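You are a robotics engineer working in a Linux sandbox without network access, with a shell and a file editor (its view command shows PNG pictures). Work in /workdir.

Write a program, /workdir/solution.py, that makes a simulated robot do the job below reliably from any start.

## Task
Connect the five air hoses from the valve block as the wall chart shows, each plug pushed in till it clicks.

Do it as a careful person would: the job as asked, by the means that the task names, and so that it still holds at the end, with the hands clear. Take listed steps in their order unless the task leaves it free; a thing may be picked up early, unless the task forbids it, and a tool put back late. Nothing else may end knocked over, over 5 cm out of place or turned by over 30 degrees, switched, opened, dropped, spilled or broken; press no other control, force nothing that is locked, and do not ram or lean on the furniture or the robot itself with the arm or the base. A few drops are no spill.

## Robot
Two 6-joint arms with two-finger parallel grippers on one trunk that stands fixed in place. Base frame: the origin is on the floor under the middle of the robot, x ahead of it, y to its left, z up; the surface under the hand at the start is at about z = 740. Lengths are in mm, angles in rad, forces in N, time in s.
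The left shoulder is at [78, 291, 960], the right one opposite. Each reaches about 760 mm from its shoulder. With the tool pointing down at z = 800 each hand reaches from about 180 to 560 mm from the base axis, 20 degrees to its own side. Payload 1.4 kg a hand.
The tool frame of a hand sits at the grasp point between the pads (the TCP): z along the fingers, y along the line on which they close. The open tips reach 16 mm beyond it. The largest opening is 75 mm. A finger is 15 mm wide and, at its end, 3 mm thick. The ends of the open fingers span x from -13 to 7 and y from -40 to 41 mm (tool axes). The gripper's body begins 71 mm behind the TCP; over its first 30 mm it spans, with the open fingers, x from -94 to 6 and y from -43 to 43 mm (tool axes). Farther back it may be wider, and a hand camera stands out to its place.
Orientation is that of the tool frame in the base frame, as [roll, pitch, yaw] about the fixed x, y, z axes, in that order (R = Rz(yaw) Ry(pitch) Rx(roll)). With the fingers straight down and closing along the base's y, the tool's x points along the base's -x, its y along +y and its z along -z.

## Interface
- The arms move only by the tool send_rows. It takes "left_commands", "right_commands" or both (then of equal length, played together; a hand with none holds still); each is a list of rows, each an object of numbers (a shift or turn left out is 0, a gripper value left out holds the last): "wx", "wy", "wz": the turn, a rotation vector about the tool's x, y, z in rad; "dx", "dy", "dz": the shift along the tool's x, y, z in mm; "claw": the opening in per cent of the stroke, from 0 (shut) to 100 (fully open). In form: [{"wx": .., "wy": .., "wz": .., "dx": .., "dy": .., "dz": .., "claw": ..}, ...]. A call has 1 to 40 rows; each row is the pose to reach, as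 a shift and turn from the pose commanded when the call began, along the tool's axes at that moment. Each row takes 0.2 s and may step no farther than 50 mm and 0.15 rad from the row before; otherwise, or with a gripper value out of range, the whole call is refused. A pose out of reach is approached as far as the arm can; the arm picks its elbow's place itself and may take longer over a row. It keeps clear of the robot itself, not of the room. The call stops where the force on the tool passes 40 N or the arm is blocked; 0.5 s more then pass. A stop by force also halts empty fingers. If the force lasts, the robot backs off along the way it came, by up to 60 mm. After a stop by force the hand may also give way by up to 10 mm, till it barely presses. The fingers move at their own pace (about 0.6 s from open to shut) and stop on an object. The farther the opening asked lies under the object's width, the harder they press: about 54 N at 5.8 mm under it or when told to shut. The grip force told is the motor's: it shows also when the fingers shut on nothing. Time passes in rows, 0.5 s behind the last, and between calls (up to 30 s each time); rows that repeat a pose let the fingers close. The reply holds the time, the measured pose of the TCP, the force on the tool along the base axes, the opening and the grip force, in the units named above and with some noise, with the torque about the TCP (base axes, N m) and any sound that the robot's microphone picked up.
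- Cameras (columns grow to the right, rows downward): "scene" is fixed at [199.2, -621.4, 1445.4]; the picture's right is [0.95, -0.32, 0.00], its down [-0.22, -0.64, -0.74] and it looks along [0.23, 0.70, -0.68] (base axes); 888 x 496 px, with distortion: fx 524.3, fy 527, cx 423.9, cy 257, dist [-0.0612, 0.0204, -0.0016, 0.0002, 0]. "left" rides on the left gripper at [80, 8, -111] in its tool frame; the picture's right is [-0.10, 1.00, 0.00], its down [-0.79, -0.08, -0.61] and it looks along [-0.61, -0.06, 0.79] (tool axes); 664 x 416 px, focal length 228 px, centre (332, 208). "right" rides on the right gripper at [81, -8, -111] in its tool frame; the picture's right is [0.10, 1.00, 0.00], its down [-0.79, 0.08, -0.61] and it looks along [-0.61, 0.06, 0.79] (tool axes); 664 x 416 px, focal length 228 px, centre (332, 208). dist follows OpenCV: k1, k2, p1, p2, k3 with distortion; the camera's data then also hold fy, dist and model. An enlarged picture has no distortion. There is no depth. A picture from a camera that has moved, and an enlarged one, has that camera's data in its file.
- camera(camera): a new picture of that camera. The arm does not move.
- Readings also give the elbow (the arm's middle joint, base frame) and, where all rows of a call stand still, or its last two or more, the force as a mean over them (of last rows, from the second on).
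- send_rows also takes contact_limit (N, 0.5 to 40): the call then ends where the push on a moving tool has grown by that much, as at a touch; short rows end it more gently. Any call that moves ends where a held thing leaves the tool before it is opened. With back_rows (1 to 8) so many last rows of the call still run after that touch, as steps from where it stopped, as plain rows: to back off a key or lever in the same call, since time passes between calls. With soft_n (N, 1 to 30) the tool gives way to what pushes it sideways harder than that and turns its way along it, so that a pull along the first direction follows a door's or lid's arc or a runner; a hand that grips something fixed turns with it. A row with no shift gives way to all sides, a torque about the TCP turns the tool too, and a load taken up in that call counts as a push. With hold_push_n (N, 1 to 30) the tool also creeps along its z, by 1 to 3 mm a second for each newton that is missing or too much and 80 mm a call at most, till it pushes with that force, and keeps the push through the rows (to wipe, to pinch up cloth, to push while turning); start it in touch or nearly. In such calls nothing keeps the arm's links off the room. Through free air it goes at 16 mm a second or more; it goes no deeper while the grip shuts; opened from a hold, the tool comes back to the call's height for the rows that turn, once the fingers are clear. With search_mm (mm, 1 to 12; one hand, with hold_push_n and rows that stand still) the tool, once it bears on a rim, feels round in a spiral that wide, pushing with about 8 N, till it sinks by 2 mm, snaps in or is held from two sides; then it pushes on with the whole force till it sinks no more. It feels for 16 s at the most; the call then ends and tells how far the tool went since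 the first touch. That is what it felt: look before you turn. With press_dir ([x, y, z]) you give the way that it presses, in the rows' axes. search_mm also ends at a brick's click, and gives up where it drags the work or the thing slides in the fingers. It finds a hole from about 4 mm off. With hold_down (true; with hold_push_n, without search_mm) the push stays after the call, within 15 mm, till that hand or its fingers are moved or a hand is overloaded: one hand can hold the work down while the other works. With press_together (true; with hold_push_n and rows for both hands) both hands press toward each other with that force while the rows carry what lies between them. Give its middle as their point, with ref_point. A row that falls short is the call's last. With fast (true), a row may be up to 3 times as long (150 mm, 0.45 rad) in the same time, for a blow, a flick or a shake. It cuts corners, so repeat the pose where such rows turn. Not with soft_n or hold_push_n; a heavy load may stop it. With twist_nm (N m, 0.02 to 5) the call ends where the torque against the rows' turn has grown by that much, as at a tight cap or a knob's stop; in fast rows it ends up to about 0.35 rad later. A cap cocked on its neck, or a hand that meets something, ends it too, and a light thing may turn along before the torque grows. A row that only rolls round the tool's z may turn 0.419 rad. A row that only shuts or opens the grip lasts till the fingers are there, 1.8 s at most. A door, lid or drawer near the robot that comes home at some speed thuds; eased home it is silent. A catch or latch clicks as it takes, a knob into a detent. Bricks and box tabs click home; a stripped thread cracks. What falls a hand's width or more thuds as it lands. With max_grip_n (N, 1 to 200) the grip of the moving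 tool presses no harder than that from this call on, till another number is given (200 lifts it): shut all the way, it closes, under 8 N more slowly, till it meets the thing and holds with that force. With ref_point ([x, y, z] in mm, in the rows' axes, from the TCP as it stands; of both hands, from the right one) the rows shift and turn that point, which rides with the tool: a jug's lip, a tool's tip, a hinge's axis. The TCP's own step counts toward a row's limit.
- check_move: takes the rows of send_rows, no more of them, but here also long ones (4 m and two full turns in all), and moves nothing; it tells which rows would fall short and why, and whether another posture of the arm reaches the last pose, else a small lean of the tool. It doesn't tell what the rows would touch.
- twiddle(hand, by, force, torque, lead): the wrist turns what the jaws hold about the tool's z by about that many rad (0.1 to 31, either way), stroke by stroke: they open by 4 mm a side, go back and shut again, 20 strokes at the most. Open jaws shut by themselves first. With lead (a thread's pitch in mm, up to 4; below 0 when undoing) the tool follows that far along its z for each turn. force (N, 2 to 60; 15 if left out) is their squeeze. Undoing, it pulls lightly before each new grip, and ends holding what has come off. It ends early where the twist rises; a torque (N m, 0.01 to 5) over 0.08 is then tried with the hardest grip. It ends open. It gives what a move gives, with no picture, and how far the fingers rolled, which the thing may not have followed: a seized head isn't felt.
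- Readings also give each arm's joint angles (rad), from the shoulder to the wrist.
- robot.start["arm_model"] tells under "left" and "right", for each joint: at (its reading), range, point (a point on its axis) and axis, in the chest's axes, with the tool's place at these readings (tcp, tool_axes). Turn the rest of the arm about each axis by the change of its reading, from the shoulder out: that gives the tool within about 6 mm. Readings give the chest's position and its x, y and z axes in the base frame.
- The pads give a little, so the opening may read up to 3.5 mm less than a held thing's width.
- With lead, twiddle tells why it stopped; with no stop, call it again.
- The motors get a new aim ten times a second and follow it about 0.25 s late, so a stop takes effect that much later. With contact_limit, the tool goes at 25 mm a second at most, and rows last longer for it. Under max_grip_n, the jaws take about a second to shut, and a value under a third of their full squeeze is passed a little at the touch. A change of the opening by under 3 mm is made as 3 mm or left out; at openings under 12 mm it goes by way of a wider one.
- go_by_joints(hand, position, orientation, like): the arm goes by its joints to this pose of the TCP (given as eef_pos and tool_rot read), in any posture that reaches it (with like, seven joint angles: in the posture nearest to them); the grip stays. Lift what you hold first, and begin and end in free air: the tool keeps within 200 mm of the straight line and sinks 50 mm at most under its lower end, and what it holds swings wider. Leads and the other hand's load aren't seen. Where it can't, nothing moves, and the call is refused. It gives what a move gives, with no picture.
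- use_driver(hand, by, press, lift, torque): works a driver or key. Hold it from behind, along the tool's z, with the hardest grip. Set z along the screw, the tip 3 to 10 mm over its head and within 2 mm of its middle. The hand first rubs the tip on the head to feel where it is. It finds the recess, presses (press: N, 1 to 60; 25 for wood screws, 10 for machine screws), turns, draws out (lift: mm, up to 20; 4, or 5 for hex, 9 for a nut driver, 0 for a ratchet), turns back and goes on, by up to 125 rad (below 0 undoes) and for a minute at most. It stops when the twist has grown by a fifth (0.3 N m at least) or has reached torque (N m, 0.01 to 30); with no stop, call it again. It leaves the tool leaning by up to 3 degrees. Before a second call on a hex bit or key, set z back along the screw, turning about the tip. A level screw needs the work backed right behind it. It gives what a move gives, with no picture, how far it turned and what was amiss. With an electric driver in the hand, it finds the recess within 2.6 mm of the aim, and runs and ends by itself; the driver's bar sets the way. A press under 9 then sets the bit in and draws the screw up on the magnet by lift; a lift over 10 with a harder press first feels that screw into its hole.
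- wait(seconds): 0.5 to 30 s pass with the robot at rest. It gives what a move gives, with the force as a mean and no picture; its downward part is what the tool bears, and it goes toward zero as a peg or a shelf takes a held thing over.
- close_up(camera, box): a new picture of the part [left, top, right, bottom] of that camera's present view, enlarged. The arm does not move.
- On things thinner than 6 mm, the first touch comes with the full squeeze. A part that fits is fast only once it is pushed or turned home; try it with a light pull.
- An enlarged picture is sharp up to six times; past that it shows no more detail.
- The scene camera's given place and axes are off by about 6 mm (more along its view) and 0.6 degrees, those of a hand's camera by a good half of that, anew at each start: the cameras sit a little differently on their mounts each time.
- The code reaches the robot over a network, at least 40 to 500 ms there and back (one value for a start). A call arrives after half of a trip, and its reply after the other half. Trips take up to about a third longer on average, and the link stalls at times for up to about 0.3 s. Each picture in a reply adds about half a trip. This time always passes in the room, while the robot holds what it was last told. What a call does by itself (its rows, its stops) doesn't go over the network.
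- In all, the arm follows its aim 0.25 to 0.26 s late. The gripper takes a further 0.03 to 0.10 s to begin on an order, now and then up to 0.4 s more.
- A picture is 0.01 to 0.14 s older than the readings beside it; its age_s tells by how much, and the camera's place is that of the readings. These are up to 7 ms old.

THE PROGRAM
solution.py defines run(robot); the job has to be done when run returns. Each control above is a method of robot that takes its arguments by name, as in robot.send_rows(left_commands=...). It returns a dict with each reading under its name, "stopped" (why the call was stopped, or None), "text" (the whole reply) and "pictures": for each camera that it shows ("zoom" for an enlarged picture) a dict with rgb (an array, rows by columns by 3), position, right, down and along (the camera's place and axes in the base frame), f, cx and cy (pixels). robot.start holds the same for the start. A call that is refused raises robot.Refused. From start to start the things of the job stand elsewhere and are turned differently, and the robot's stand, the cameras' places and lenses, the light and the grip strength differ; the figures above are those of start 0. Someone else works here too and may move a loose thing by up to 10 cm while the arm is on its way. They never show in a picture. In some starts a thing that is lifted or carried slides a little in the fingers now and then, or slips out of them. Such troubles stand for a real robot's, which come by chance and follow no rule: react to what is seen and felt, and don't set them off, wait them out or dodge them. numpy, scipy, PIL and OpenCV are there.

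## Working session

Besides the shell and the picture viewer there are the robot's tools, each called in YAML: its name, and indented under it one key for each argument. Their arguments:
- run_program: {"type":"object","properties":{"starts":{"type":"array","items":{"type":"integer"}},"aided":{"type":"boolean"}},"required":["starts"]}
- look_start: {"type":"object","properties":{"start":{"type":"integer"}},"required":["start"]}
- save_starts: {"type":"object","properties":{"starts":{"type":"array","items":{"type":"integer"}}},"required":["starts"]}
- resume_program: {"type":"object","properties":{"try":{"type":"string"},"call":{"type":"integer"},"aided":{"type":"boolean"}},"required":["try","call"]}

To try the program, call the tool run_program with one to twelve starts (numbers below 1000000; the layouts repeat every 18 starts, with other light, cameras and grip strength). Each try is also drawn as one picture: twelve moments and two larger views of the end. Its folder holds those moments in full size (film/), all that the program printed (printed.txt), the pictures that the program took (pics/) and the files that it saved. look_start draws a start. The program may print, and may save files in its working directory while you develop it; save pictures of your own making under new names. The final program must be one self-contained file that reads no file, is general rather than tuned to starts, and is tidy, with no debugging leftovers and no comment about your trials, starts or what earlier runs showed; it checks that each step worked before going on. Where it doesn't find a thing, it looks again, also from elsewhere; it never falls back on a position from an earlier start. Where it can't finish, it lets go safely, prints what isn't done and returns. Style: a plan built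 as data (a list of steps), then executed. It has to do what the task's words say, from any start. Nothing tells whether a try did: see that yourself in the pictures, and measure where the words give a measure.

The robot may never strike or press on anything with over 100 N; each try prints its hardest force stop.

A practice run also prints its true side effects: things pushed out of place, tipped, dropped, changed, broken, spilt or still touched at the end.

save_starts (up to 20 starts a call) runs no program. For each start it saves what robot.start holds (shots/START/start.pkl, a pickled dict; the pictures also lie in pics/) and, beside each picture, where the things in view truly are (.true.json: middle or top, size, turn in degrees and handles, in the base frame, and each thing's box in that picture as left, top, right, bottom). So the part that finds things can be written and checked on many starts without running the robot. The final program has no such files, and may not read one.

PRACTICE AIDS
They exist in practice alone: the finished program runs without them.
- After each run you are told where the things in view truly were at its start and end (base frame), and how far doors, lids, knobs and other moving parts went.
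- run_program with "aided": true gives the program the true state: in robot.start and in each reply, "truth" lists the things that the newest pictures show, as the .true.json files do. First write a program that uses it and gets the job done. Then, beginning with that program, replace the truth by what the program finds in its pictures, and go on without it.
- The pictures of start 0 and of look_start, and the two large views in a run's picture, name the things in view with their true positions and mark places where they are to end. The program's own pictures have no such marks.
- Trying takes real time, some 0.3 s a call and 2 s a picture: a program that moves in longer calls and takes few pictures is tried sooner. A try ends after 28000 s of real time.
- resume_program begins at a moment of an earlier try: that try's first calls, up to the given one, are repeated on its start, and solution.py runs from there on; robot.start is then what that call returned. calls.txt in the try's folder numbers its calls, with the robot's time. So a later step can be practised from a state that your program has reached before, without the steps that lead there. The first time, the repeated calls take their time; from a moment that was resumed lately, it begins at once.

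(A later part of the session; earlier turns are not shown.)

```bash
cd /workdir && ls && wc -l src/*.py && cat src/p1_geometry.py src/p2_arm.py
```

```text
__pycache__
base.py
dev.py
ed.py
geo.py
hooks.py
kin.py
model.py
mont.py
old
pics
runs
shots
solution.py
src
start0
t1.py
t2.py
t3.py
v
  168 src/p1_geometry.py
  218 src/p2_arm.py
   70 src/p2b_path.py
  178 src/p3_rack.py
  187 src/p4_plugs.py
   87 src/p5_setup.py
  123 src/p6_hand.py
   17 src/p7_job.py
 1048 total
"""Connect five air hoses between the valve block and the ports that the wall chart names.

All planning is done in the rack's frame: its origin lies on the table under the middle valve's
socket, x points into the rack, y to the left and z up. Lengths are in mm and forces in N.
"""
import itertools
from dataclasses import dataclass

import cv2
import numpy as np
from scipy.optimize import least_squares, linear_sum_assignment
from scipy.spatial.transform import Rotation

X, Y, Z = np.eye(3)

# The rack and the chart behind it.
SOCKETS = np.array([[0.0, y, 42.0] for y in (300, 170, 72, 36, 0, -36, -72, -150, -228, -306)])
VALVES = (2, 3, 4, 5, 6)
PORTS = (0, 1, 7, 8, 9)
RING_INNER, RING_OUTER = 5.5, 8.5
LABEL_RISE = 20.5
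CHART_ROWS = np.array([[150.5, 0.0, 292.0 - 37.6 * row] for row in range(5)])
BAR_LEFT, BAR_RIGHT, BAR_HEIGHT = 125.1, -65.3, 19.0
CHART_VALVE_Y, CHART_PORT_Y = 159.5, -130.0
HUES = {"red": 0.0, "yellow": 48.0, "green": 135.0, "blue": 220.0}
COLOURS = (*HUES, "white")

# A plug, measured along its axis from its rear end.
COLLAR_END, SLEEVE_END, SHOULDER_END, PLUG_LENGTH = 6.0, 24.0, 31.7, 44.6
SLEEVE_MIDDLE = (COLLAR_END + SLEEVE_END) / 2
COLLAR_RADIUS, PLUG_RADIUS, NOSE_RADIUS = 4.95, 6.65, 2.95

# The gripper, in tool axes. The heel is the fingertips' corner on the camera's side.
STROKE = 75.0
HEEL, TOE = np.array([[6.0, 0.0, 16.0], [-6.5, 0.0, 16.0]])

# What the hands keep clear of, as lower and upper corners: the rack's plate, blocks, coils and
# knobs, the wall and the things beside the rack; and, in the base frame, the robot's own stand.
ROOM_BOXES = np.array([[(-7, -350, 0), (110, 350, 8)], [(0, -340, 0), (110, 340, 74)],
                       [(8, -92, 0), (110, 92, 95)], [(18, -330, 0), (110, -130, 102)],
                       [(145, -900, 0), (400, 900, 900)], [(-170, -900, 0), (150, -430, 170)],
                       [(-60, 450, 0), (150, 900, 170)]], float)
STAND = np.array([(-200, -430, 788), (160, 430, 862)], float)


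class Setback(Exception):
    """A step did not work out; it may be tried again."""


# ---------------------------------------------------------------- geometry

def unit(vector):
    return vector / np.linalg.norm(vector, axis=-1, keepdims=True)


def turn(rotation_vector):
    return cv2.Rodrigues(np.array(rotation_vector, float))[0]


def turn_of(matrix):
    return cv2.Rodrigues(np.ascontiguousarray(matrix))[0].ravel()


def frame(position, axes):
    result = np.eye(4)
    result[:3, :3], result[:3, 3] = axes, position
    return result


def inverse(pose):
    return frame(-pose[:3, :3].T @ pose[:3, 3], pose[:3, :3].T)


def carry(pose, points):
    return np.asarray(points, float) @ pose[:3, :3].T + pose[:3, 3]


def shifted(pose, shift):
    return frame(pose[:3, 3] + shift, pose[:3, :3])


def between(first, last, share):
    step = inverse(first) @ last
    return first @ frame(share * step[:3, 3], turn(share * turn_of(step[:3, :3])))


def attitude(yaw, tilt, roll=0.0):
    """Tool axes, from degrees: the fingers hang down, lean ahead by tilt and face along yaw."""
    lean = Rotation.from_euler("ZXY", [yaw, roll, -tilt], degrees=True)
    return lean.as_matrix() @ np.diag([-1.0, 1.0, -1.0])


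def grid(centre, across, down, half_width, half_height, pitch):
    """Points of a plane patch, as rows by columns by 3."""
    columns = np.arange(-round(half_width / pitch), round(half_width / pitch) + 1) * pitch
    rows = np.arange(-round(half_height / pitch), round(half_height / pitch) + 1) * pitch
    return centre + columns[None, :, None] * across + rows[:, None, None] * down


def gripper_parts(opening):
    """Corner points of the two fingers and of the gripper's body, in tool axes."""
    outline = [(6, 16, 3), (-6.5, 16, 3), (6, -8, 8), (-28, -8, 8), (6, -50, 22),
               (-50, -32, 16), (-70, -45, 22), (-97, -52, 22), (6, -71, 22)]
    fingers = [np.array([(x, side * (opening / 2 + share * thickness), z)
                         for x, z, thickness in outline for share in (0, 1)]) for side in (-1, 1)]
    body = np.array(list(itertools.product((-94, 6), (-43, 43), (-71, -110))), float)
    return [*fingers, body]


def hand_points(opening):
    """Points along the edges of the fingers, the gripper's body and its camera, in tool axes."""
    *fingers, body = gripper_parts(opening)
    camera = np.array(list(itertools.product((58, 108), (-32, 32), (-98, -145))), float)
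    edges = [(finger[first], finger[last]) for finger in fingers for inner in (0, 1)
             for chain in ((1, 5, 9, 17), (1, 3, 7, 11, 13, 15, 9))
             for first, last in itertools.pairwise(np.array(chain) - inner)]
    edges += [(box[first], box[last]) for box in (body, camera)
              for first, last in ((0, 2), (2, 6), (6, 4), (4, 0), (1, 3), (5, 7))]
    return np.linspace(*np.swapaxes(edges, 0, 1), 12).reshape(-1, 3)


def gap_to_boxes(points, boxes):
    outside = np.maximum(boxes[:, 0] - points[:, None], points[:, None] - boxes[:, 1])
    return (np.linalg.norm(np.maximum(outside, 0), axis=-1)
            + np.minimum(outside.max(axis=-1), 0)).min()


class View:
    """A hand camera's picture together with the camera's place in the rack's frame."""

    def __init__(self, picture, joints, camera, gripper):
        self.rgb = picture["rgb"].astype(np.float32)
        self.focal = picture["f"]
        self.centre = np.array([picture["cx"], picture["cy"]]) - 0.5
        self.joints = joints
        self.camera = camera
        self.free = np.ones(self.rgb.shape[:2], np.float32)
        for part in gripper:
            cv2.fillConvexPoly(self.free, cv2.convexHull(self.project(part).astype(np.int32)), 0)

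    @property
    def eye(self):
        return self.camera[:3, 3]

    def project(self, points):
        local = carry(inverse(self.camera), points)
        return local[..., :2] / np.maximum(local[..., 2:], 1.0) * self.focal + self.centre

    def bearings(self, pixels):
        """Unit rays through the pixels, in the camera's own axes."""
        flat = (np.asarray(pixels, float) - self.centre) / self.focal
        return unit(np.concatenate([flat, np.ones_like(flat[..., :1])], axis=-1))

    def bearing_of(self, points):
        return unit(carry(inverse(self.camera), points))

    def sample(self, points, image=None):
        """The picture at a rows by columns array of points."""
        pixels = self.project(points).astype(np.float32)
        return cv2.remap(self.rgb if image is None else image, pixels, None, cv2.INTER_LINEAR)

    def shows(self, points):
        return self.sample(points, self.free) > 0.99

    def pixel_size(self, point, normal):
        """The longest stretch of a plane that one pixel covers there."""
        sight = point - self.eye
        return (sight @ self.camera[:3, 2]) / self.focal / max(abs(unit(sight) @ normal), 0.01)


# ---------------------------------------------------------------- the arms

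class Chain:
    """An arm's kinematics as its motors report them, in the robot's base frame."""

    USED = [0, 1, 3, 4, 5, 6]

    def __init__(self, start, hand):
        model = start["arm_model"][hand]
        chest = np.array(start["chest position"], float)
        self.zero = np.array(model["at"])[self.USED]
        self.limits = np.array(model["range"])[self.USED]
        self.points = np.array(model["point"])[self.USED] + chest
        self.axes = unit(np.array(model["axis"])[self.USED])
        tool_axes = Rotation.from_matrix(np.array(model["tool_axes"]).T).as_matrix()
        self.tool = frame(np.array(model["tcp"]) + chest, tool_axes)

    def forward(self, joints):
        """The tool's pose, and a point on each joint's axis with that axis."""
        axes, shift = np.eye(3), np.zeros(3)
        points, directions = np.empty((6, 3)), np.empty((6, 3))
        for index, (point, axis) in enumerate(zip(self.points, self.axes)):
            points[index], directions[index] = axes @ point + shift, axes @ axis
            axes = axes @ turn(axis * (joints[index] - self.zero[index]))
            shift = points[index] - axes @ point
        return frame(shift, axes) @ self.tool, points, directions

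    def pose(self, joints):
        return self.forward(joints)[0]

    def solve(self, pose, joints=None):
        """Joint angles for a pose, whatever their limits; None if it is out of reach."""
        if joints is None:
            joints = self.guess(pose)
        for _ in range(40):
            now, points, axes = self.forward(joints)
            miss = np.r_[pose[:3, 3] - now[:3, 3], 200 * turn_of(pose[:3, :3] @ now[:3, :3].T)]
            if np.linalg.norm(miss) < 0.02:
                return joints
            slopes = np.hstack([np.cross(axes, now[:3, 3] - points), 200 * axes])
            step = np.linalg.solve(slopes @ slopes.T + 9 * np.eye(6), slopes @ miss)
            joints = joints + step / max(1.0, np.abs(step).max() / 0.5)
        return None

    def guess(self, pose):
        wrist = carry(pose @ inverse(self.tool), self.points[5]) - self.points[0]
        heading = np.arctan2(wrist[1], wrist[0])
        joints = np.array([heading * self.axes[0, 2], 0.4, 1.8, 0.8, 1.57, 0.0])
        now, _, axes = self.forward(joints)
        joints[5] = turn_of(pose[:3, :3] @ now[:3, :3].T) @ axes[5]
        return joints

    def margin(self, joints):
        """How far the joints are from their nearest limit; below zero if they cannot be had."""
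        if joints is None:
            return -1.0
        return np.minimum(joints - self.limits[:, 0], self.limits[:, 1] - joints).min()


class Arm:
    """One arm with its camera: where it truly is in the rack's frame, and how it is moved."""

    STIFFNESS = np.array([80.0, 80.0, 80.0, 10.0, 10.0, 10.0]) * 1000
    MID_JOINTS = np.array([0.5, 0.5, 1.7, 0.7, 1.6, 0.4])
    # The unknown errors: the joints' offsets and gains, the shoulder's shift and turn, the
    # camera's shift and turn, and the gripper's shift.
    USUAL = np.r_[[0.0] * 12, -500, 0, -740, [0.0] * 12]
    SPREAD = np.r_[[0.04] * 6, [0.012] * 6, 200, 200, 15, 0.02, 0.03, 0.05,
                   [3.0] * 3, [0.006] * 3, [3.0] * 3]

    def __init__(self, robot, hand):
        self.robot, self.hand = robot, hand
        self.side = 1 if hand == "left" else -1
        self.chain = Chain(robot.start, hand)
        self.errors = self.USUAL.copy()
        self.sightings, self.fingertips = [], []
        self.stand = STAND + 15 * X
        self.take(robot.start)
        self.command = self.reading
        picture = robot.start["pictures"][hand]
        axes = np.array([picture["right"], picture["down"], picture["along"]]).T
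        camera = frame(picture["position"], Rotation.from_matrix(axes).as_matrix())
        self.mount = inverse(self.reading) @ camera
        self.lens = picture

    def take(self, reply):
        axes = Rotation.from_euler("xyz", reply[f"{self.hand}_tool_rot"]).as_matrix()
        rough = np.array(reply[f"{self.hand}_joint angles"])[Chain.USED]
        self.reply = reply
        self.reading = frame(reply[f"{self.hand}_eef_pos"], axes)
        self.opening = reply[f"{self.hand}_width"]
        exact = self.chain.solve(self.reading, rough)
        self.joints = rough if exact is None else exact

    # Where the arm truly is.

    def base(self, errors=None):
        errors = self.errors if errors is None else errors
        axes, shoulder = turn(errors[15:18]), self.chain.points[0]
        return frame(shoulder + errors[12:15] - axes @ shoulder, axes)

    def tool_at(self, joints, errors=None):
        errors = self.errors if errors is None else errors
        true_joints = joints + errors[:6] + errors[6:12] * (joints - self.MID_JOINTS)
        return self.base(errors) @ self.chain.pose(true_joints) @ frame(errors[24:], np.eye(3))

    def camera_mount(self, errors=None):
        errors = self.errors if errors is None else errors
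        return shifted(self.mount, errors[18:21]) @ frame(0, turn(errors[21:24]))

    @property
    def tool(self):
        return self.tool_at(self.joints)

    def joints_for(self, pose, near=None):
        pose = inverse(self.base()) @ pose @ frame(-self.errors[24:], np.eye(3))
        true_joints = self.chain.solve(pose, near)
        if true_joints is None:
            return None
        offsets, gains = self.errors[:6], self.errors[6:12]
        return (true_joints - offsets + gains * self.MID_JOINTS) / (1 + gains)

    def margin(self, pose):
        return self.chain.margin(self.joints_for(pose))

    def misses(self, errors):
        """By how many milliradians each landmark lies beside where the camera saw it."""
        mount = self.camera_mount(errors)
        parts = [unit(carry(inverse(self.tool_at(joints, errors) @ mount), points)) - bearings
                 for joints, points, bearings in self.sightings]
        parts += [unit(carry(inverse(mount), points)) - bearings
                  for points, bearings in self.fingertips]
        return 1000 * np.vstack(parts)

    def calibrate(self):
        """Fit the arm's errors to all the landmarks that it has seen."""
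        def residuals(scaled):
            misses = self.misses(self.USUAL + scaled * self.SPREAD).ravel() / 1.5
            return np.r_[misses / (1 + (misses / 2) ** 2) ** 0.25, scaled]

        fit = least_squares(residuals, (self.errors - self.USUAL) / self.SPREAD, ftol=1e-4)
        self.errors = self.USUAL + fit.x * self.SPREAD

    # Pictures.

    def look(self, at=None, zoom=1.0):
        """A picture of the whole view, or an enlarged one round a point."""
        tool = self.tool
        camera = tool @ self.camera_mount()
        if at is None:
            reply = self.robot.camera(camera=self.hand)
        else:
            size = np.array(self.lens["rgb"].shape[1::-1])
            half = size / zoom / 2
            middle = np.clip(View(self.lens, None, camera, []).project(at), half, size - half)
            box = [int(round(edge)) for edge in (*(middle - half), *(middle + half))]
            reply = self.robot.close_up(camera=self.hand, box=box)
        picture = reply["pictures"][self.hand if at is None else "zoom"]
        gripper = [carry(tool, part) for part in gripper_parts(self.opening)]
        return View(picture, self.joints, camera, gripper)

    # Motion.

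    def send(self, commands, opening=None, pace=45.0):
        """Run through poses given as the motors read them; a stop on the way is a setback."""
        poses = []
        for last, command in zip([self.command, *commands], commands):
            step = inverse(last) @ command
            count = max(np.linalg.norm(step[:3, 3]) / pace,
                        np.linalg.norm(turn_of(step[:3, :3])) / 0.14, 1)
            shares = np.linspace(0, 1, int(np.ceil(count)) + 1)[1:-1]
            poses += [between(last, command, share) for share in shares] + [command]
        for first in range(0, len(poses), 40):
            self.send_batch(poses[first:first + 40], opening)

    def send_batch(self, poses, opening):
        names = ("dx", "dy", "dz", "wx", "wy", "wz")
        claw = {} if opening is None else {"claw": 100 * opening / STROKE}
        steps = (inverse(self.command) @ pose for pose in poses)
        rows = [dict(zip(names, map(float, (*step[:3, 3], *turn_of(step[:3, :3])))), **claw)
                for step in steps]
        self.take(self.robot.send_rows(**{f"{self.hand}_commands": rows}))
        if self.reply["stopped"]:
            self.command = self.reading
            raise Setback(f"the {self.hand} arm {self.reply['stopped']}")
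        self.command = poses[-1]

    def follow(self, path, opening=None, pace=45.0):
        self.send([self.chain.pose(joints) for joints in path], opening, pace)

    def grip(self, opening):
        self.send([self.command], opening)

    def lead(self):
        """How far the motors' aims lie ahead of the joints."""
        aims = self.chain.solve(self.command, self.joints)
        return np.zeros(6) if aims is None else aims - self.joints

    def reachable_joints(self, pose):
        joints = self.joints_for(pose, self.joints)
        if self.chain.margin(joints) < 0:
            raise Setback(f"the {self.hand} arm does not reach the place")
        return joints

    def glide(self, pose, pace=15.0):
        """Go straight to a pose nearby."""
        self.follow([self.reachable_joints(pose)], pace=pace)

    def settle(self, pose, tolerance=0.7, tries=4, pace=10.0):
        """Go straight to a pose nearby and make up for what the soft joints fall short."""
        joints = self.reachable_joints(pose)
        for attempt in range(tries):
            step = (joints - self.joints) * (1.0 if attempt < 2 else 0.7)
            self.follow([self.joints + np.clip(self.lead(), -0.04, 0.04) + step], pace=pace)
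            if np.linalg.norm(self.tool[:3, 3] - pose[:3, 3]) < tolerance:
                break
```

```bash
cd /workdir && cat src/p2b_path.py src/p3_rack.py
```

```text
    def load(self, point, force):
        """The lead of the aims that makes the hand press with this force and hold its attitude."""
        _, points, axes = self.chain.forward(self.joints)
        to_read = self.reading @ inverse(self.tool)
        levers = np.cross(axes, carry(to_read, point) - points)
        return levers @ (to_read[:3, :3] @ force) / self.STIFFNESS

    # Keeping clear of the room.

    def clearance(self, pose, opening, held=None):
        """The least gap between the hand, with the plug it holds, and the things round it."""
        points = hand_points(opening)
        if held is not None:
            points = np.vstack([points, held.hull()])
        points = carry(pose, points)
        return min(gap_to_boxes(points, ROOM_BOXES),
                   gap_to_boxes(carry(inverse(self.base()), points), self.stand[None]))

    def leg(self, first, last, bow):
        """Joint angles along a way that is straight (bow 0) or as the joints swing (bow 1)."""
        ends = self.tool_at(first)[:3, 3], self.tool_at(last)[:3, 3]
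        count = max(np.linalg.norm(ends[1] - ends[0]) / 38, np.abs(last - first).max() / 0.11, 1)
        path = []
        for share in np.linspace(0, 1, int(np.ceil(count)) + 1)[1:]:
            joints = first + share * (last - first)
            pose = self.tool_at(joints)
            aside = ends[0] + share * (ends[1] - ends[0]) - pose[:3, 3]
            path.append(self.joints_for(shifted(pose, (1 - bow) * aside), joints))
        return path

    def route(self, goal, opening, held):
        """A way up, across and down that keeps within the joints' limits and clear of the room."""
        here = self.tool
        needed = min(12.0, *(self.clearance(pose, opening, held) - 1.5 for pose in (here, goal)))
        for height, bow in itertools.product((75, 105, 135, 180), (0.0, 0.5, 1.0)):
            raised = [shifted(pose, max(0.0, height - pose[2, 3]) * Z) for pose in (here, goal)]
            stops = [self.joints, self.joints_for(raised[0], self.joints),
                     self.joints_for(raised[1]), self.joints_for(goal)]
            if any(self.chain.margin(joints) < 0.01 for joints in stops[1:]):
                continue
            legs = [self.leg(first, last, bend)
                    for first, last, bend in zip(stops, stops[1:], (0.0, bow, 0.0))]
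            path = [joints for leg in legs for joints in leg]
            if (all(self.chain.margin(joints) > 0.005 for joints in path)
                    and all(self.tool_at(joints)[2, 3] > 60 for joints in legs[1])
                    and all(self.clearance(self.tool_at(joints), opening, held) >= needed
                            for joints in path)):
                return path
        raise Setback(f"the {self.hand} arm has no clear way to the place")

    def travel(self, goal, opening=None, held=None):
        widest = self.opening if opening is None else max(opening, self.opening)
        self.follow(self.route(goal, widest, held), opening, 45.0 if held is None else 25.0)

    def own_pose(self, x, y, z, yaw=0.0, tilt=0.0, roll=0.0):
        """A pose given for the left arm in the base frame, mirrored for the right arm and
        brought within the joints' limits."""
        axes = attitude(self.side * yaw, tilt, self.side * roll)
        pose = frame(carry(self.base(), (x, self.side * y, z)), axes)
        joints = self.joints_for(pose)
        if joints is None:
            return pose
        return self.tool_at(np.clip(joints, *(self.chain.limits + (0.06, -0.06)).T))

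    def park(self):
        """Wait at the side, out of the other arm's way, with the table in view."""
        goal = self.own_pose(290, 460, 970, 0, -8)
        if np.linalg.norm(self.tool[:3, 3] - goal[:3, 3]) > 20:
            self.travel(goal)


# ---------------------------------------------------------------- seeing the rack and the chart

def blueness(rgb):
    return rgb[..., 2] - rgb[..., 0]


def chroma(rgb):
    return rgb.max(axis=-1) - rgb.min(axis=-1)


def blurred(image, sigma):
    return cv2.GaussianBlur(np.asarray(image, np.float32), (0, 0), sigma)


def peaks(scores, least, spacing):
    """Local maxima as (score, column, row), the best first, to a fraction of a cell."""
    tops = (scores >= cv2.dilate(scores, np.ones((spacing, spacing)))) & (scores > least)
    found = []
    for row, column in np.argwhere(tops[1:-1, 1:-1]) + 1:
        lines = scores[row, column - 1:column + 2], scores[row - 1:row + 2, column]
        right, down = ((c - a) / (2 * (2 * b - a - c) + 1e-9) for a, b, c in lines)
        found.append((scores[row, column], column + right, row + down))
    return sorted(found, reverse=True)


def ring_shape(points):
    radius = np.linalg.norm(points, axis=-1)
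    return np.clip(np.minimum(radius - RING_INNER, RING_OUTER - radius) + 0.5, 0, 1)


def bar_end_shape(points, side):
    inside = np.minimum(-side * points[..., 1], BAR_HEIGHT / 2 - np.abs(points[..., 2]))
    return np.clip(inside + 0.5, 0, 1)


def match_upright(view, centre, reach, feature, shape, least, pitch=0.5):
    """Places near centre, in the upright plane through it, where the picture has that shape."""
    half = 13.0
    points = grid(centre, Y, Z, reach[0] + half, reach[1] + half, pitch)
    softness = 0.3 * view.pixel_size(centre, X) / pitch
    template = blurred(shape(grid(0, Y, Z, half, half, pitch)), softness)
    image = feature(view.sample(points))
    scores = cv2.matchTemplate(image, template, cv2.TM_CCOEFF_NORMED)
    contrast = cv2.matchTemplate(image, template, cv2.TM_CCOEFF) / (template.var() * template.size)
    hidden = (~view.shows(points)).astype(np.float32)
    covered = cv2.matchTemplate(hidden, np.ones_like(template), cv2.TM_CCORR)
    corner = points[0, 0] + half * (Y + Z)
    return [corner + pitch * (column * Y + row * Z)
            for _, column, row in peaks(scores, least, int(10 / pitch) + 1)
            if covered[round(row), round(column)] < 1 and contrast[round(row), round(column)] > 12]


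def longest_row(rings):
    """The most rings that lie on one nearly level line, from left to right."""
    rings = np.array(sorted(rings[:14], key=lambda ring: -ring[1]))
    lines = [(last, unit(first - last)) for first, last in itertools.combinations(rings, 2)]
    rows = [rings[np.linalg.norm(np.cross(rings - point, line), axis=1) < 3]
            for point, line in lines if line[1] > 0.95]
    return max(rows, key=len, default=[])


def find_socket_row(view):
    """Pick the sockets out of all blue rings in view by their spacing; gives them with bearings."""
    row = max((longest_row(match_upright(view, SOCKETS[4] + depth * (X - Z / 2), (480, 110),
                                         blueness, ring_shape, 0.5, 1.0))
               for depth in (0, -45, 45, -85, 90)), key=len)
    if len(row) < 7:
        return None
    seen, best, best_score = row[:, 1], [], 0.0
    for picks in itertools.combinations(seen, 3):
        for known in itertools.combinations(SOCKETS[:, 1], 3):
            terms = np.array([[y, 1, -y * pick] for y, pick in zip(known, picks)])
            scale, shift, slant = np.linalg.lstsq(terms, picks, rcond=None)[0]
            if not 0.6 < scale < 1.6 or abs(slant) > 1e-3:
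                continue
            expected = (scale * SOCKETS[:, 1] + shift) / (1 + slant * SOCKETS[:, 1])
            gaps = np.abs(expected[:, None] - seen)
            score = np.clip(1 - (gaps.min(axis=1) / 4) ** 2, 0, 1).sum()
            if score > best_score:
                best, best_score = np.argwhere(gaps < 4), score
    return (SOCKETS[best[:, 0]], view.bearing_of(row[best[:, 1]])) if len(best) >= 7 else None


def find_landmarks(view):
    """Socket rings and ends of the chart's colour bars near their expected places."""
    marks = [(socket, blueness, ring_shape, 0.7) for socket in SOCKETS]
    for row, (end, side) in itertools.product(CHART_ROWS, ((BAR_LEFT, 1), (BAR_RIGHT, -1))):
        marks.append((row + end * Y, chroma, lambda p, side=side: bar_end_shape(p, side), 0.85))
    points, places = [], []
    for point, feature, shape, least in marks:
        if view.shows(point[None, None]).all() and 0 < view.pixel_size(point, X) < 3.2:
            for place in match_upright(view, point, (16, 16), feature, shape, least)[:1]:
                points.append(point)
                places.append(place)
    return (np.array(points), view.bearing_of(places)) if points else None


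def find_fingertips(view, tips):
    """Bearings of the two dark fingertips against the table, or None."""
    grey = blurred(view.rgb.max(axis=-1), 1.0)
    reach = int(view.focal * 0.075)
    pixels = []
    for column, row in view.project(tips).astype(int):
        left, top = max(column - reach, 0), max(row - reach, 0)
        window = grey[top:row + reach, left:column + reach]
        dark = window < (np.median(window) + np.percentile(window[-3:], 10)) / 2
        _, labels = cv2.connectedComponents(dark.astype(np.uint8))
        rows, columns = np.nonzero(labels == np.bincount(labels[-1], minlength=2)[1:].argmax() + 1)
        if len(rows) < 50 or rows.min() == 0:
            return None
        end = columns[rows <= rows.min() + view.focal * 0.008]
        if np.ptp(end) > view.focal * 0.035:
            return None
        pixels.append((left + end.mean(), top + rows.min() - 0.5))
    return view.bearings(pixels)


def sign_image(view, centre, half_width, half_height):
    points = grid(centre, -Y, -Z, half_width, half_height, 0.3)
    if not view.shows(points).all():
        raise Setback("a sign is out of view")
    return view.sample(points).mean(axis=-1)


def chart_entry(view, centre, half_width):
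    """The writing in one of the chart's boxes, closely cropped."""
    grey = sign_image(view, centre, half_width, 12.5)
    _, blots = cv2.connectedComponents((grey < 0.6 * np.percentile(grey, 80)).astype(np.uint8))
    rim = np.r_[0, blots[[0, -1]].ravel(), blots[:, [0, -1]].ravel()]
    letters = ~np.isin(blots, rim) & (np.bincount(blots.ravel())[blots] > 200)
    if not letters.any():
        raise Setback("a box of the chart cannot be read")
    left, top, width, height = cv2.boundingRect(cv2.dilate(letters.astype(np.uint8), np.ones((9, 9))))
    return grey[top:top + height, left:left + width]


def likeness(entry, label):
    """How well an entry of the chart, at its best size, matches what a socket's label says."""
    sizes = (cv2.resize(entry, None, fx=scale, fy=scale, interpolation=cv2.INTER_AREA)
             for scale in np.geomspace(0.3, 0.8, 50))
    return max((cv2.matchTemplate(label, word, cv2.TM_CCOEFF_NORMED).max() for word in sizes
                if np.all(np.less(word.shape, label.shape))), default=0.0)


def colour_shares(rgb):
    """How well each pixel fits each hue of hose, from 0 to 1."""
    hue, saturation, value = cv2.split(cv2.cvtColor(rgb, cv2.COLOR_RGB2HSV))
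    vivid = np.clip((saturation - 0.3) / 0.2, 0, 1) * np.clip(saturation * value / 12 - 1, 0, 1)
    return {colour: vivid * np.clip((32 - np.abs((hue - usual + 180) % 360 - 180)) / 12, 0, 1)
            for colour, usual in HUES.items()}


def pair_up(scores, least):
    """For each row the column that goes with it; every pair has to be a clear match."""
    rows, columns = linear_sum_assignment(scores, maximize=True)
    if np.array(scores)[rows, columns].min() < least:
        raise Setback("the chart does not clearly match the rack")
    return columns


def read_chart(chart_views, label_views):
    """The chart's rows as (colour, the valve's socket, the port's socket)."""
    valve_view, bar_view, port_view = chart_views
    bars = []
    for row in CHART_ROWS:
        shares = colour_shares(bar_view.sample(grid(row + (BAR_LEFT - 22) * Y, Y, Z, 14, 5, 1)))
        shares = [share.mean() for share in shares.values()]
        bars.append([*shares, 1 - max(shares)])
    columns = [[COLOURS[index] for index in pair_up(bars, 0.5)]]
    for view, y, width, sockets in ((valve_view, CHART_VALVE_Y, 20, VALVES),
                                    (port_view, CHART_PORT_Y, 60, PORTS)):
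        entries = [chart_entry(view, row + y * Y, width) for row in CHART_ROWS]
        labels = [sign_image(label_views[i], SOCKETS[i] + LABEL_RISE * Z, 26, 10) for i in sockets]
        scores = [[likeness(entry, label) for label in labels] for entry in entries]
        columns.append([sockets[i] for i in pair_up(scores, 0.7)])
    return list(zip(*columns))
```

```bash
cd /workdir && cat src/p4_plugs.py src/p5_setup.py
```

```text
# ---------------------------------------------------------------- seeing the plugs

@dataclass
class Plug:
    """A plug's pose: the middle of its coloured sleeve, and the way its nose points."""

    colour: str
    middle: np.ndarray
    direction: np.ndarray
    quality: float = 0.0

    def at(self, station):
        return self.middle + np.multiply.outer(station - SLEEVE_MIDDLE, self.direction)

    def moved(self, pose):
        return Plug(self.colour, carry(pose, self.middle), pose[:3, :3] @ self.direction,
                    self.quality)

    def hull(self):
        return self.at(np.linspace(0, PLUG_LENGTH, 6))

    @property
    def yaw(self):
        return np.degrees(np.arctan2(self.direction[1], self.direction[0]))


DARK, TINTED, PLAIN, SEAM = range(4)


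def plug_outline():
    """Edge points as rows of station, radius, angle from the eye's side, the way out across the
    edge (along the axis, or 0 for sideways), and what lies inside it."""
    def sides(first, last, radius, count, kind):
        return [(station, radius, side * 1.52, 0, kind)
                for side in (-1, 1) for station in np.linspace(first, last, count)]

    def arc(station, radius, count, kind, way=1):
        return [(station, radius, angle, way, kind) for angle in np.linspace(-1.15, 1.15, count)]

    return np.array(sides(1.0, 5.0, COLLAR_RADIUS, 5, DARK)
                    + arc(0.6, COLLAR_RADIUS - 0.1, 12, DARK, -1)
                    + arc(COLLAR_END, COLLAR_RADIUS, 16, SEAM)
                    + sides(7.4, SLEEVE_END - 1, PLUG_RADIUS, 9, TINTED)
                    + arc(SLEEVE_END - 0.3, PLUG_RADIUS, 16, TINTED)
                    + sides(SLEEVE_END + 1, SHOULDER_END - 1, PLUG_RADIUS, 2, PLAIN)
                    + arc(SHOULDER_END - 0.6, PLUG_RADIUS - 0.05, 10, PLAIN)
                    + sides(PLUG_LENGTH - 5, PLUG_LENGTH - 1, NOSE_RADIUS, 3, PLAIN)
                    + arc(PLUG_LENGTH - 0.7, NOSE_RADIUS - 0.1, 6, PLAIN)).T


OUTLINE = plug_outline()


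def outline_points(eye, middles, directions):
    """For many poses of a plug, its edge points and the way out across each edge."""
    station, radius, angle, way, _ = OUTLINE[:, None, :, None]
    middles, directions = middles[:, None], directions[:, None]
    sideways = unit(np.cross(directions, eye - middles))
    from_behind = (directions * (eye - middles)).sum(axis=-1, keepdims=True) < 0
    facing = np.cross(sideways, directions) * np.where(from_behind & (way < 0), -1, 1)
    outward = np.cos(angle) * facing + np.sin(angle) * sideways
    points = middles + (station - SLEEVE_MIDDLE) * directions + radius * outward
    forward = np.cross(np.cos(angle) * sideways - np.sin(angle) * facing, points - eye)
    return points, np.where(way == 0, outward, way * unit(forward))


def tint(rgb, colour):
    """How strongly each pixel leans to the colour, in steps of a just clear difference."""
    if colour == "white":
        return np.log(rgb.min(axis=-1) + 10) / 0.15
    angle = np.radians(HUES[colour] - np.array([0, 120, 240], np.float32))
    return np.arcsinh(rgb @ np.cos(angle) / 40) * 2.5


def edge_fit(view, colour, blur):
    """A function that tells, for many poses, how far the picture bears out each edge point."""
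    light = np.log(view.rgb + 10)
    plain = 1 - sum(colour_shares(view.rgb).values())
    signed = blurred(np.dstack([-light.max(axis=-1) / 0.3, tint(view.rgb, colour), plain]), blur)
    light = blurred(light / 0.25, blur)
    kind = OUTLINE[4].astype(int)
    if colour == "white":
        kind[(kind == TINTED) & (OUTLINE[3] > 0)] = PLAIN

    def responses(poses):
        points, across = outline_points(view.eye, poses[:, :3], poses[:, 3:])
        across = across * ((points - view.eye) @ view.camera[:3, 2:3]) * 1.3 * blur / view.focal
        inner, outer = view.sample(points - across, signed), view.sample(points + across, signed)
        change = view.sample(points - across, light) - view.sample(points + across, light)
        step = inner - outer
        strength = np.choose(kind, [step[..., 0], step[..., 1], np.linalg.norm(change, axis=-1),
                                    step[..., 0] - step[..., 1]])
        return strength / (1 + np.abs(strength)) * np.where(kind == PLAIN, inner[..., 2], 1)

    return responses


def fit_plug(view, guess, reach, swing, normal, slack, half_gap=np.inf):
    """The pose of a plug that suits the picture best.

    It lies within about reach (mm) and swing (rad) of the guess, in the plane through the guess
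    that has this normal. slack is how far it may stand out of that plane, turn out of it, and lie
    nearer or farther than guessed. Edges over half_gap beside its axis count as hidden.
    """
    random = np.random.default_rng(0)
    along, aside = guess.direction, np.cross(normal, guess.direction)
    count = 1500 if swing < 1 else 4000
    angles = random.uniform(-swing, swing, (count, 1))
    poses = np.hstack([guess.middle + random.normal(0, reach / 2, (count, 2)) @ [along, aside],
                       np.cos(angles) * along + np.sin(angles) * aside])
    pixels_per_mm = view.focal / ((guess.middle - view.eye) @ view.camera[:3, 2])
    sight = unit(guess.middle - view.eye)
    in_view = np.abs(OUTLINE[1] * np.sin(OUTLINE[2])) < half_gap
    for softness in (1.3, 0.7, 0.35, 0.2):
        responses = edge_fit(view, guess.colour, max(softness * pixels_per_mm, 0.9))
        for _ in range(5):
            shifts = poses[:, :3] - guess.middle
            strays = np.c_[shifts @ normal, poses[:, 3:] @ normal, shifts @ sight] / slack
            scores = responses(poses)[:, in_view].mean(axis=1)
            scores -= 0.012 * np.log1p(strays ** 2).sum(axis=1)
            best = poses[np.argsort(-scores)[:20]]
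            first, second, third = best[random.integers(20, size=(3, 200))]
            jitter = random.normal(0, 1, (200, 6)) * np.repeat([1.0, 0.07], 3)
            jitter[:, :3] += random.normal(0, 4, (200, 1)) * sight
            poses = first + random.uniform(0, 0.8, (200, 1)) * (second - third + softness * jitter)
            poses = np.vstack([best, np.hstack([poses[:, :3], unit(poses[:, 3:])])])
    plug = Plug(guess.colour, best[0, :3], best[0, 3:], scores.max())
    if not looks_like_plug(view, plug):
        plug.quality = 0.0
    return plug


def looks_like_plug(view, plug):
    """Whether a sleeve of the right colour and a dark collar lie where the pose has them."""
    facing = unit(np.cross(np.cross(plug.direction, view.eye - plug.middle), plug.direction))
    sleeve = plug.at(np.linspace(COLLAR_END + 2, SLEEVE_END - 2, 12)) + PLUG_RADIUS * facing
    collar = plug.at(np.linspace(1, 4, 4)) + COLLAR_RADIUS * facing
    sleeve, collar = view.sample(sleeve[None]), view.sample(collar[None])
    shares = {colour: share.mean() for colour, share in colour_shares(sleeve).items()}
    shares["white"] = 1 - sum(shares.values())
    contrast = np.median(sleeve.max(axis=-1)) / (np.median(collar.max(axis=-1)) + 1)
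    return shares[plug.colour] > 0.5 and (contrast > 1.6 or plug.colour != "white")


def table_shares(view, pitch=1.5):
    """A plan of the table: its points, which of them are in view, and each colour's share."""
    points = grid(np.array([-190.0, 0.0, PLUG_RADIUS]), Y, X, 560, 183, pitch)
    rgb = view.sample(points)
    sight = points - view.eye
    shown = view.shows(points) & (unit(sight)[..., 2] < -0.45)
    shares = colour_shares(rgb)
    grey = rgb.min(axis=-1)
    filled = np.where(shown, grey, np.median(grey[shown]) if shown.any() else 0)
    table = cv2.medianBlur(filled.astype(np.uint8), 31).astype(np.float32) + 1
    shares["white"] = np.clip((grey / table - 1.08) / 0.15, 0, 1) * (chroma(rgb) < 0.25 * grey)
    return points, shown, {colour: share * shown for colour, share in shares.items()}


def sleeve_spots(points, share):
    """(score, place) for each lone patch of a colour that is about as large as a sleeve."""
    scores = blurred(share, 2.3) - 1.5 * blurred(share, 9.0)
    return [(score, points[round(row), round(column)])
            for score, column, row in peaks(scores, 0.3, 13)]


def find_hole(view, socket, plug, tool):
    """Where the socket's middle shows on the rack's face, seen past the plug in the fingers."""
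    pitch, half, reach = 0.125, 11.0, 7.0
    points = grid(socket, Y, Z, half, half, pitch)
    usable = np.ones_like(view.free)
    offset = tool[:3, 1] * ((plug.middle - tool[:3, 3]) @ tool[:3, 1])
    rounds = np.array([(0, np.cos(angle), np.sin(angle)) for angle in np.arange(0, 6.28, 0.3)])
    hiding = [carry(tool, finger) + offset for finger in gripper_parts(11.0)[:2]]
    hiding += [np.vstack([plug.at(station) + (radius + 0.5) * rounds for station in (0.0, end)])
               for end, radius in ((SHOULDER_END, PLUG_RADIUS), (PLUG_LENGTH, NOSE_RADIUS))]
    for part in hiding:
        cv2.fillConvexPoly(usable, cv2.convexHull(view.project(part).astype(np.int32)), 0)
    mask = (view.sample(points, usable) > 0.99).astype(np.float32)
    rings = ring_shape(grid(0, Y, Z, half + reach, half + reach, pitch)).astype(np.float32)
    scores = cv2.matchTemplate(rings, blueness(view.sample(points)), cv2.TM_CCOEFF_NORMED, mask=mask)
    found = peaks(np.nan_to_num(scores, posinf=0, neginf=0), 0.6, 9)
    if mask.mean() < 0.1 or not found:
        return None
    _, column, row = found[0]
    return socket + (reach - column * pitch) * Y + (reach - row * pitch) * Z


# ---------------------------------------------------------------- getting to know the place

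# Poses are (x, y, z, yaw, tilt, roll) of the left hand in the base frame. FIRST_LOOKS are where
# the rack is sought; in CALIBRATION_LOOKS x counts from the rack's face.
FIRST_LOOKS = ((330, 60, 930, 0, 40), (330, -10, 940, 0, 44), (340, 140, 950, -10, 42),
               (390, 40, 910, 0, 40), (290, 60, 960, -10, 36))
CALIBRATION_LOOKS = ((-140, 130, 890, 0, 42), (-90, 210, 840, 0, 35), (-45, 270, 800, 0, 30),
                     (-110, 340, 820, -25, 30), (-160, 260, 830, -55, 25),
                     (-170, 180, 800, -80, 30), (-130, 40, 860, -40, 15), (-45, -10, 800, 0, 30),
                     (-150, 90, 830, 25, 30), (-170, 170, 810, 55, 28), (-140, 200, 830, 75, 15),
                     (-200, 300, 900, 10, 5))


def locate_rack(arm):
    for look in FIRST_LOOKS:
        arm.travel(arm.own_pose(*look), opening=0.0)
        view = arm.look()
        row = find_socket_row(view)
        if row is not None:
            arm.sightings = [(view.joints, *row)]
            arm.calibrate()
            if np.median(np.linalg.norm(arm.misses(arm.errors), axis=1)) < 3:
                return
            arm.sightings, arm.errors = [], arm.USUAL.copy()
    raise Setback("the rack's sockets are not to be seen")


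def measure_fingers(arm):
    """See where the fingertips lie in the hand's own camera."""
    found = []
    for x, y in ((300, 200), (350, 150), (320, 90), (380, 250), (280, 280), (360, 40)):
        arm.travel(arm.own_pose(x, y, 860, 0, -20), opening=STROKE)
        arm.grip(STROKE)
        tips = HEEL + np.outer((-1, 1), Y) * (arm.opening / 2 + 1.5)
        bearings = find_fingertips(arm.look(carry(arm.tool, HEEL), 3.6), carry(arm.tool, tips))
        if bearings is None:
            continue
        if any(np.abs(bearings - other).max() < 0.002 for other in found):
            arm.fingertips = [(tips, bearings)] * 3
            return
        found.append(bearings)
    raise Setback(f"the {arm.hand} fingertips are not to be seen")


def calibrate_arm(arm):
    """Learn the arm's errors from how the rack and the chart look from many poses."""
    locate_rack(arm)
    for x, *rest in CALIBRATION_LOOKS:
        face = carry(inverse(arm.base()), SOCKETS[4])[0]
        pose = arm.own_pose(face + x, *rest)
        if arm.margin(pose) < 0.05 or arm.clearance(pose, 0.0) < 15:
            continue
        arm.travel(pose)
        view = arm.look()
        landmarks = find_landmarks(view)
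        if landmarks is not None:
            arm.sightings.append((view.joints, *landmarks))
            arm.calibrate()
    measure_fingers(arm)
    arm.calibrate()
    measure_stand(arm)
    misses = np.linalg.norm(arm.misses(arm.errors), axis=1)
    if len(arm.sightings) < 6 or np.percentile(misses, 75) > 7:
        raise Setback(f"the {arm.hand} camera's views of the rack do not agree")


def measure_stand(arm):
    """See where the front edge of the robot's own dark stand lies for this arm."""
    arm.travel(arm.own_pose(300, 250, 930, 0, -22), opening=0.0)
    view = arm.look()
    points = grid(np.array([STAND[1, 0], arm.side * 200, STAND[0, 2]]), Y, X, 180, 28, 1.0)
    seen = carry(arm.base(), points)
    light = blurred(np.log(view.sample(seen).mean(axis=-1) + 10), 1.0)
    steps = np.mean(np.clip(np.diff(light, axis=0), -0.1, 0.1) * view.shows(seen)[:-1], axis=1)
    if steps.max() > 0.02:
        arm.stand[1, 0] = points[steps.argmax(), 0, 0] + 3


def study_chart(arm, y):
    """Read the labels over the sockets and then the chart, from in front of the valve block."""
    arm.travel(frame((-135, y, 190), attitude(0, 42)), opening=0.0)
    label_views = [arm.look(socket + LABEL_RISE * Z, 6) for socket in SOCKETS]
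    arm.travel(frame((-80, y, 300), attitude(0, 65)))
    columns = CHART_VALVE_Y, BAR_LEFT, CHART_PORT_Y
    return read_chart([arm.look(CHART_ROWS[2] + y * Y, 2.2) for y in columns], label_views)
```

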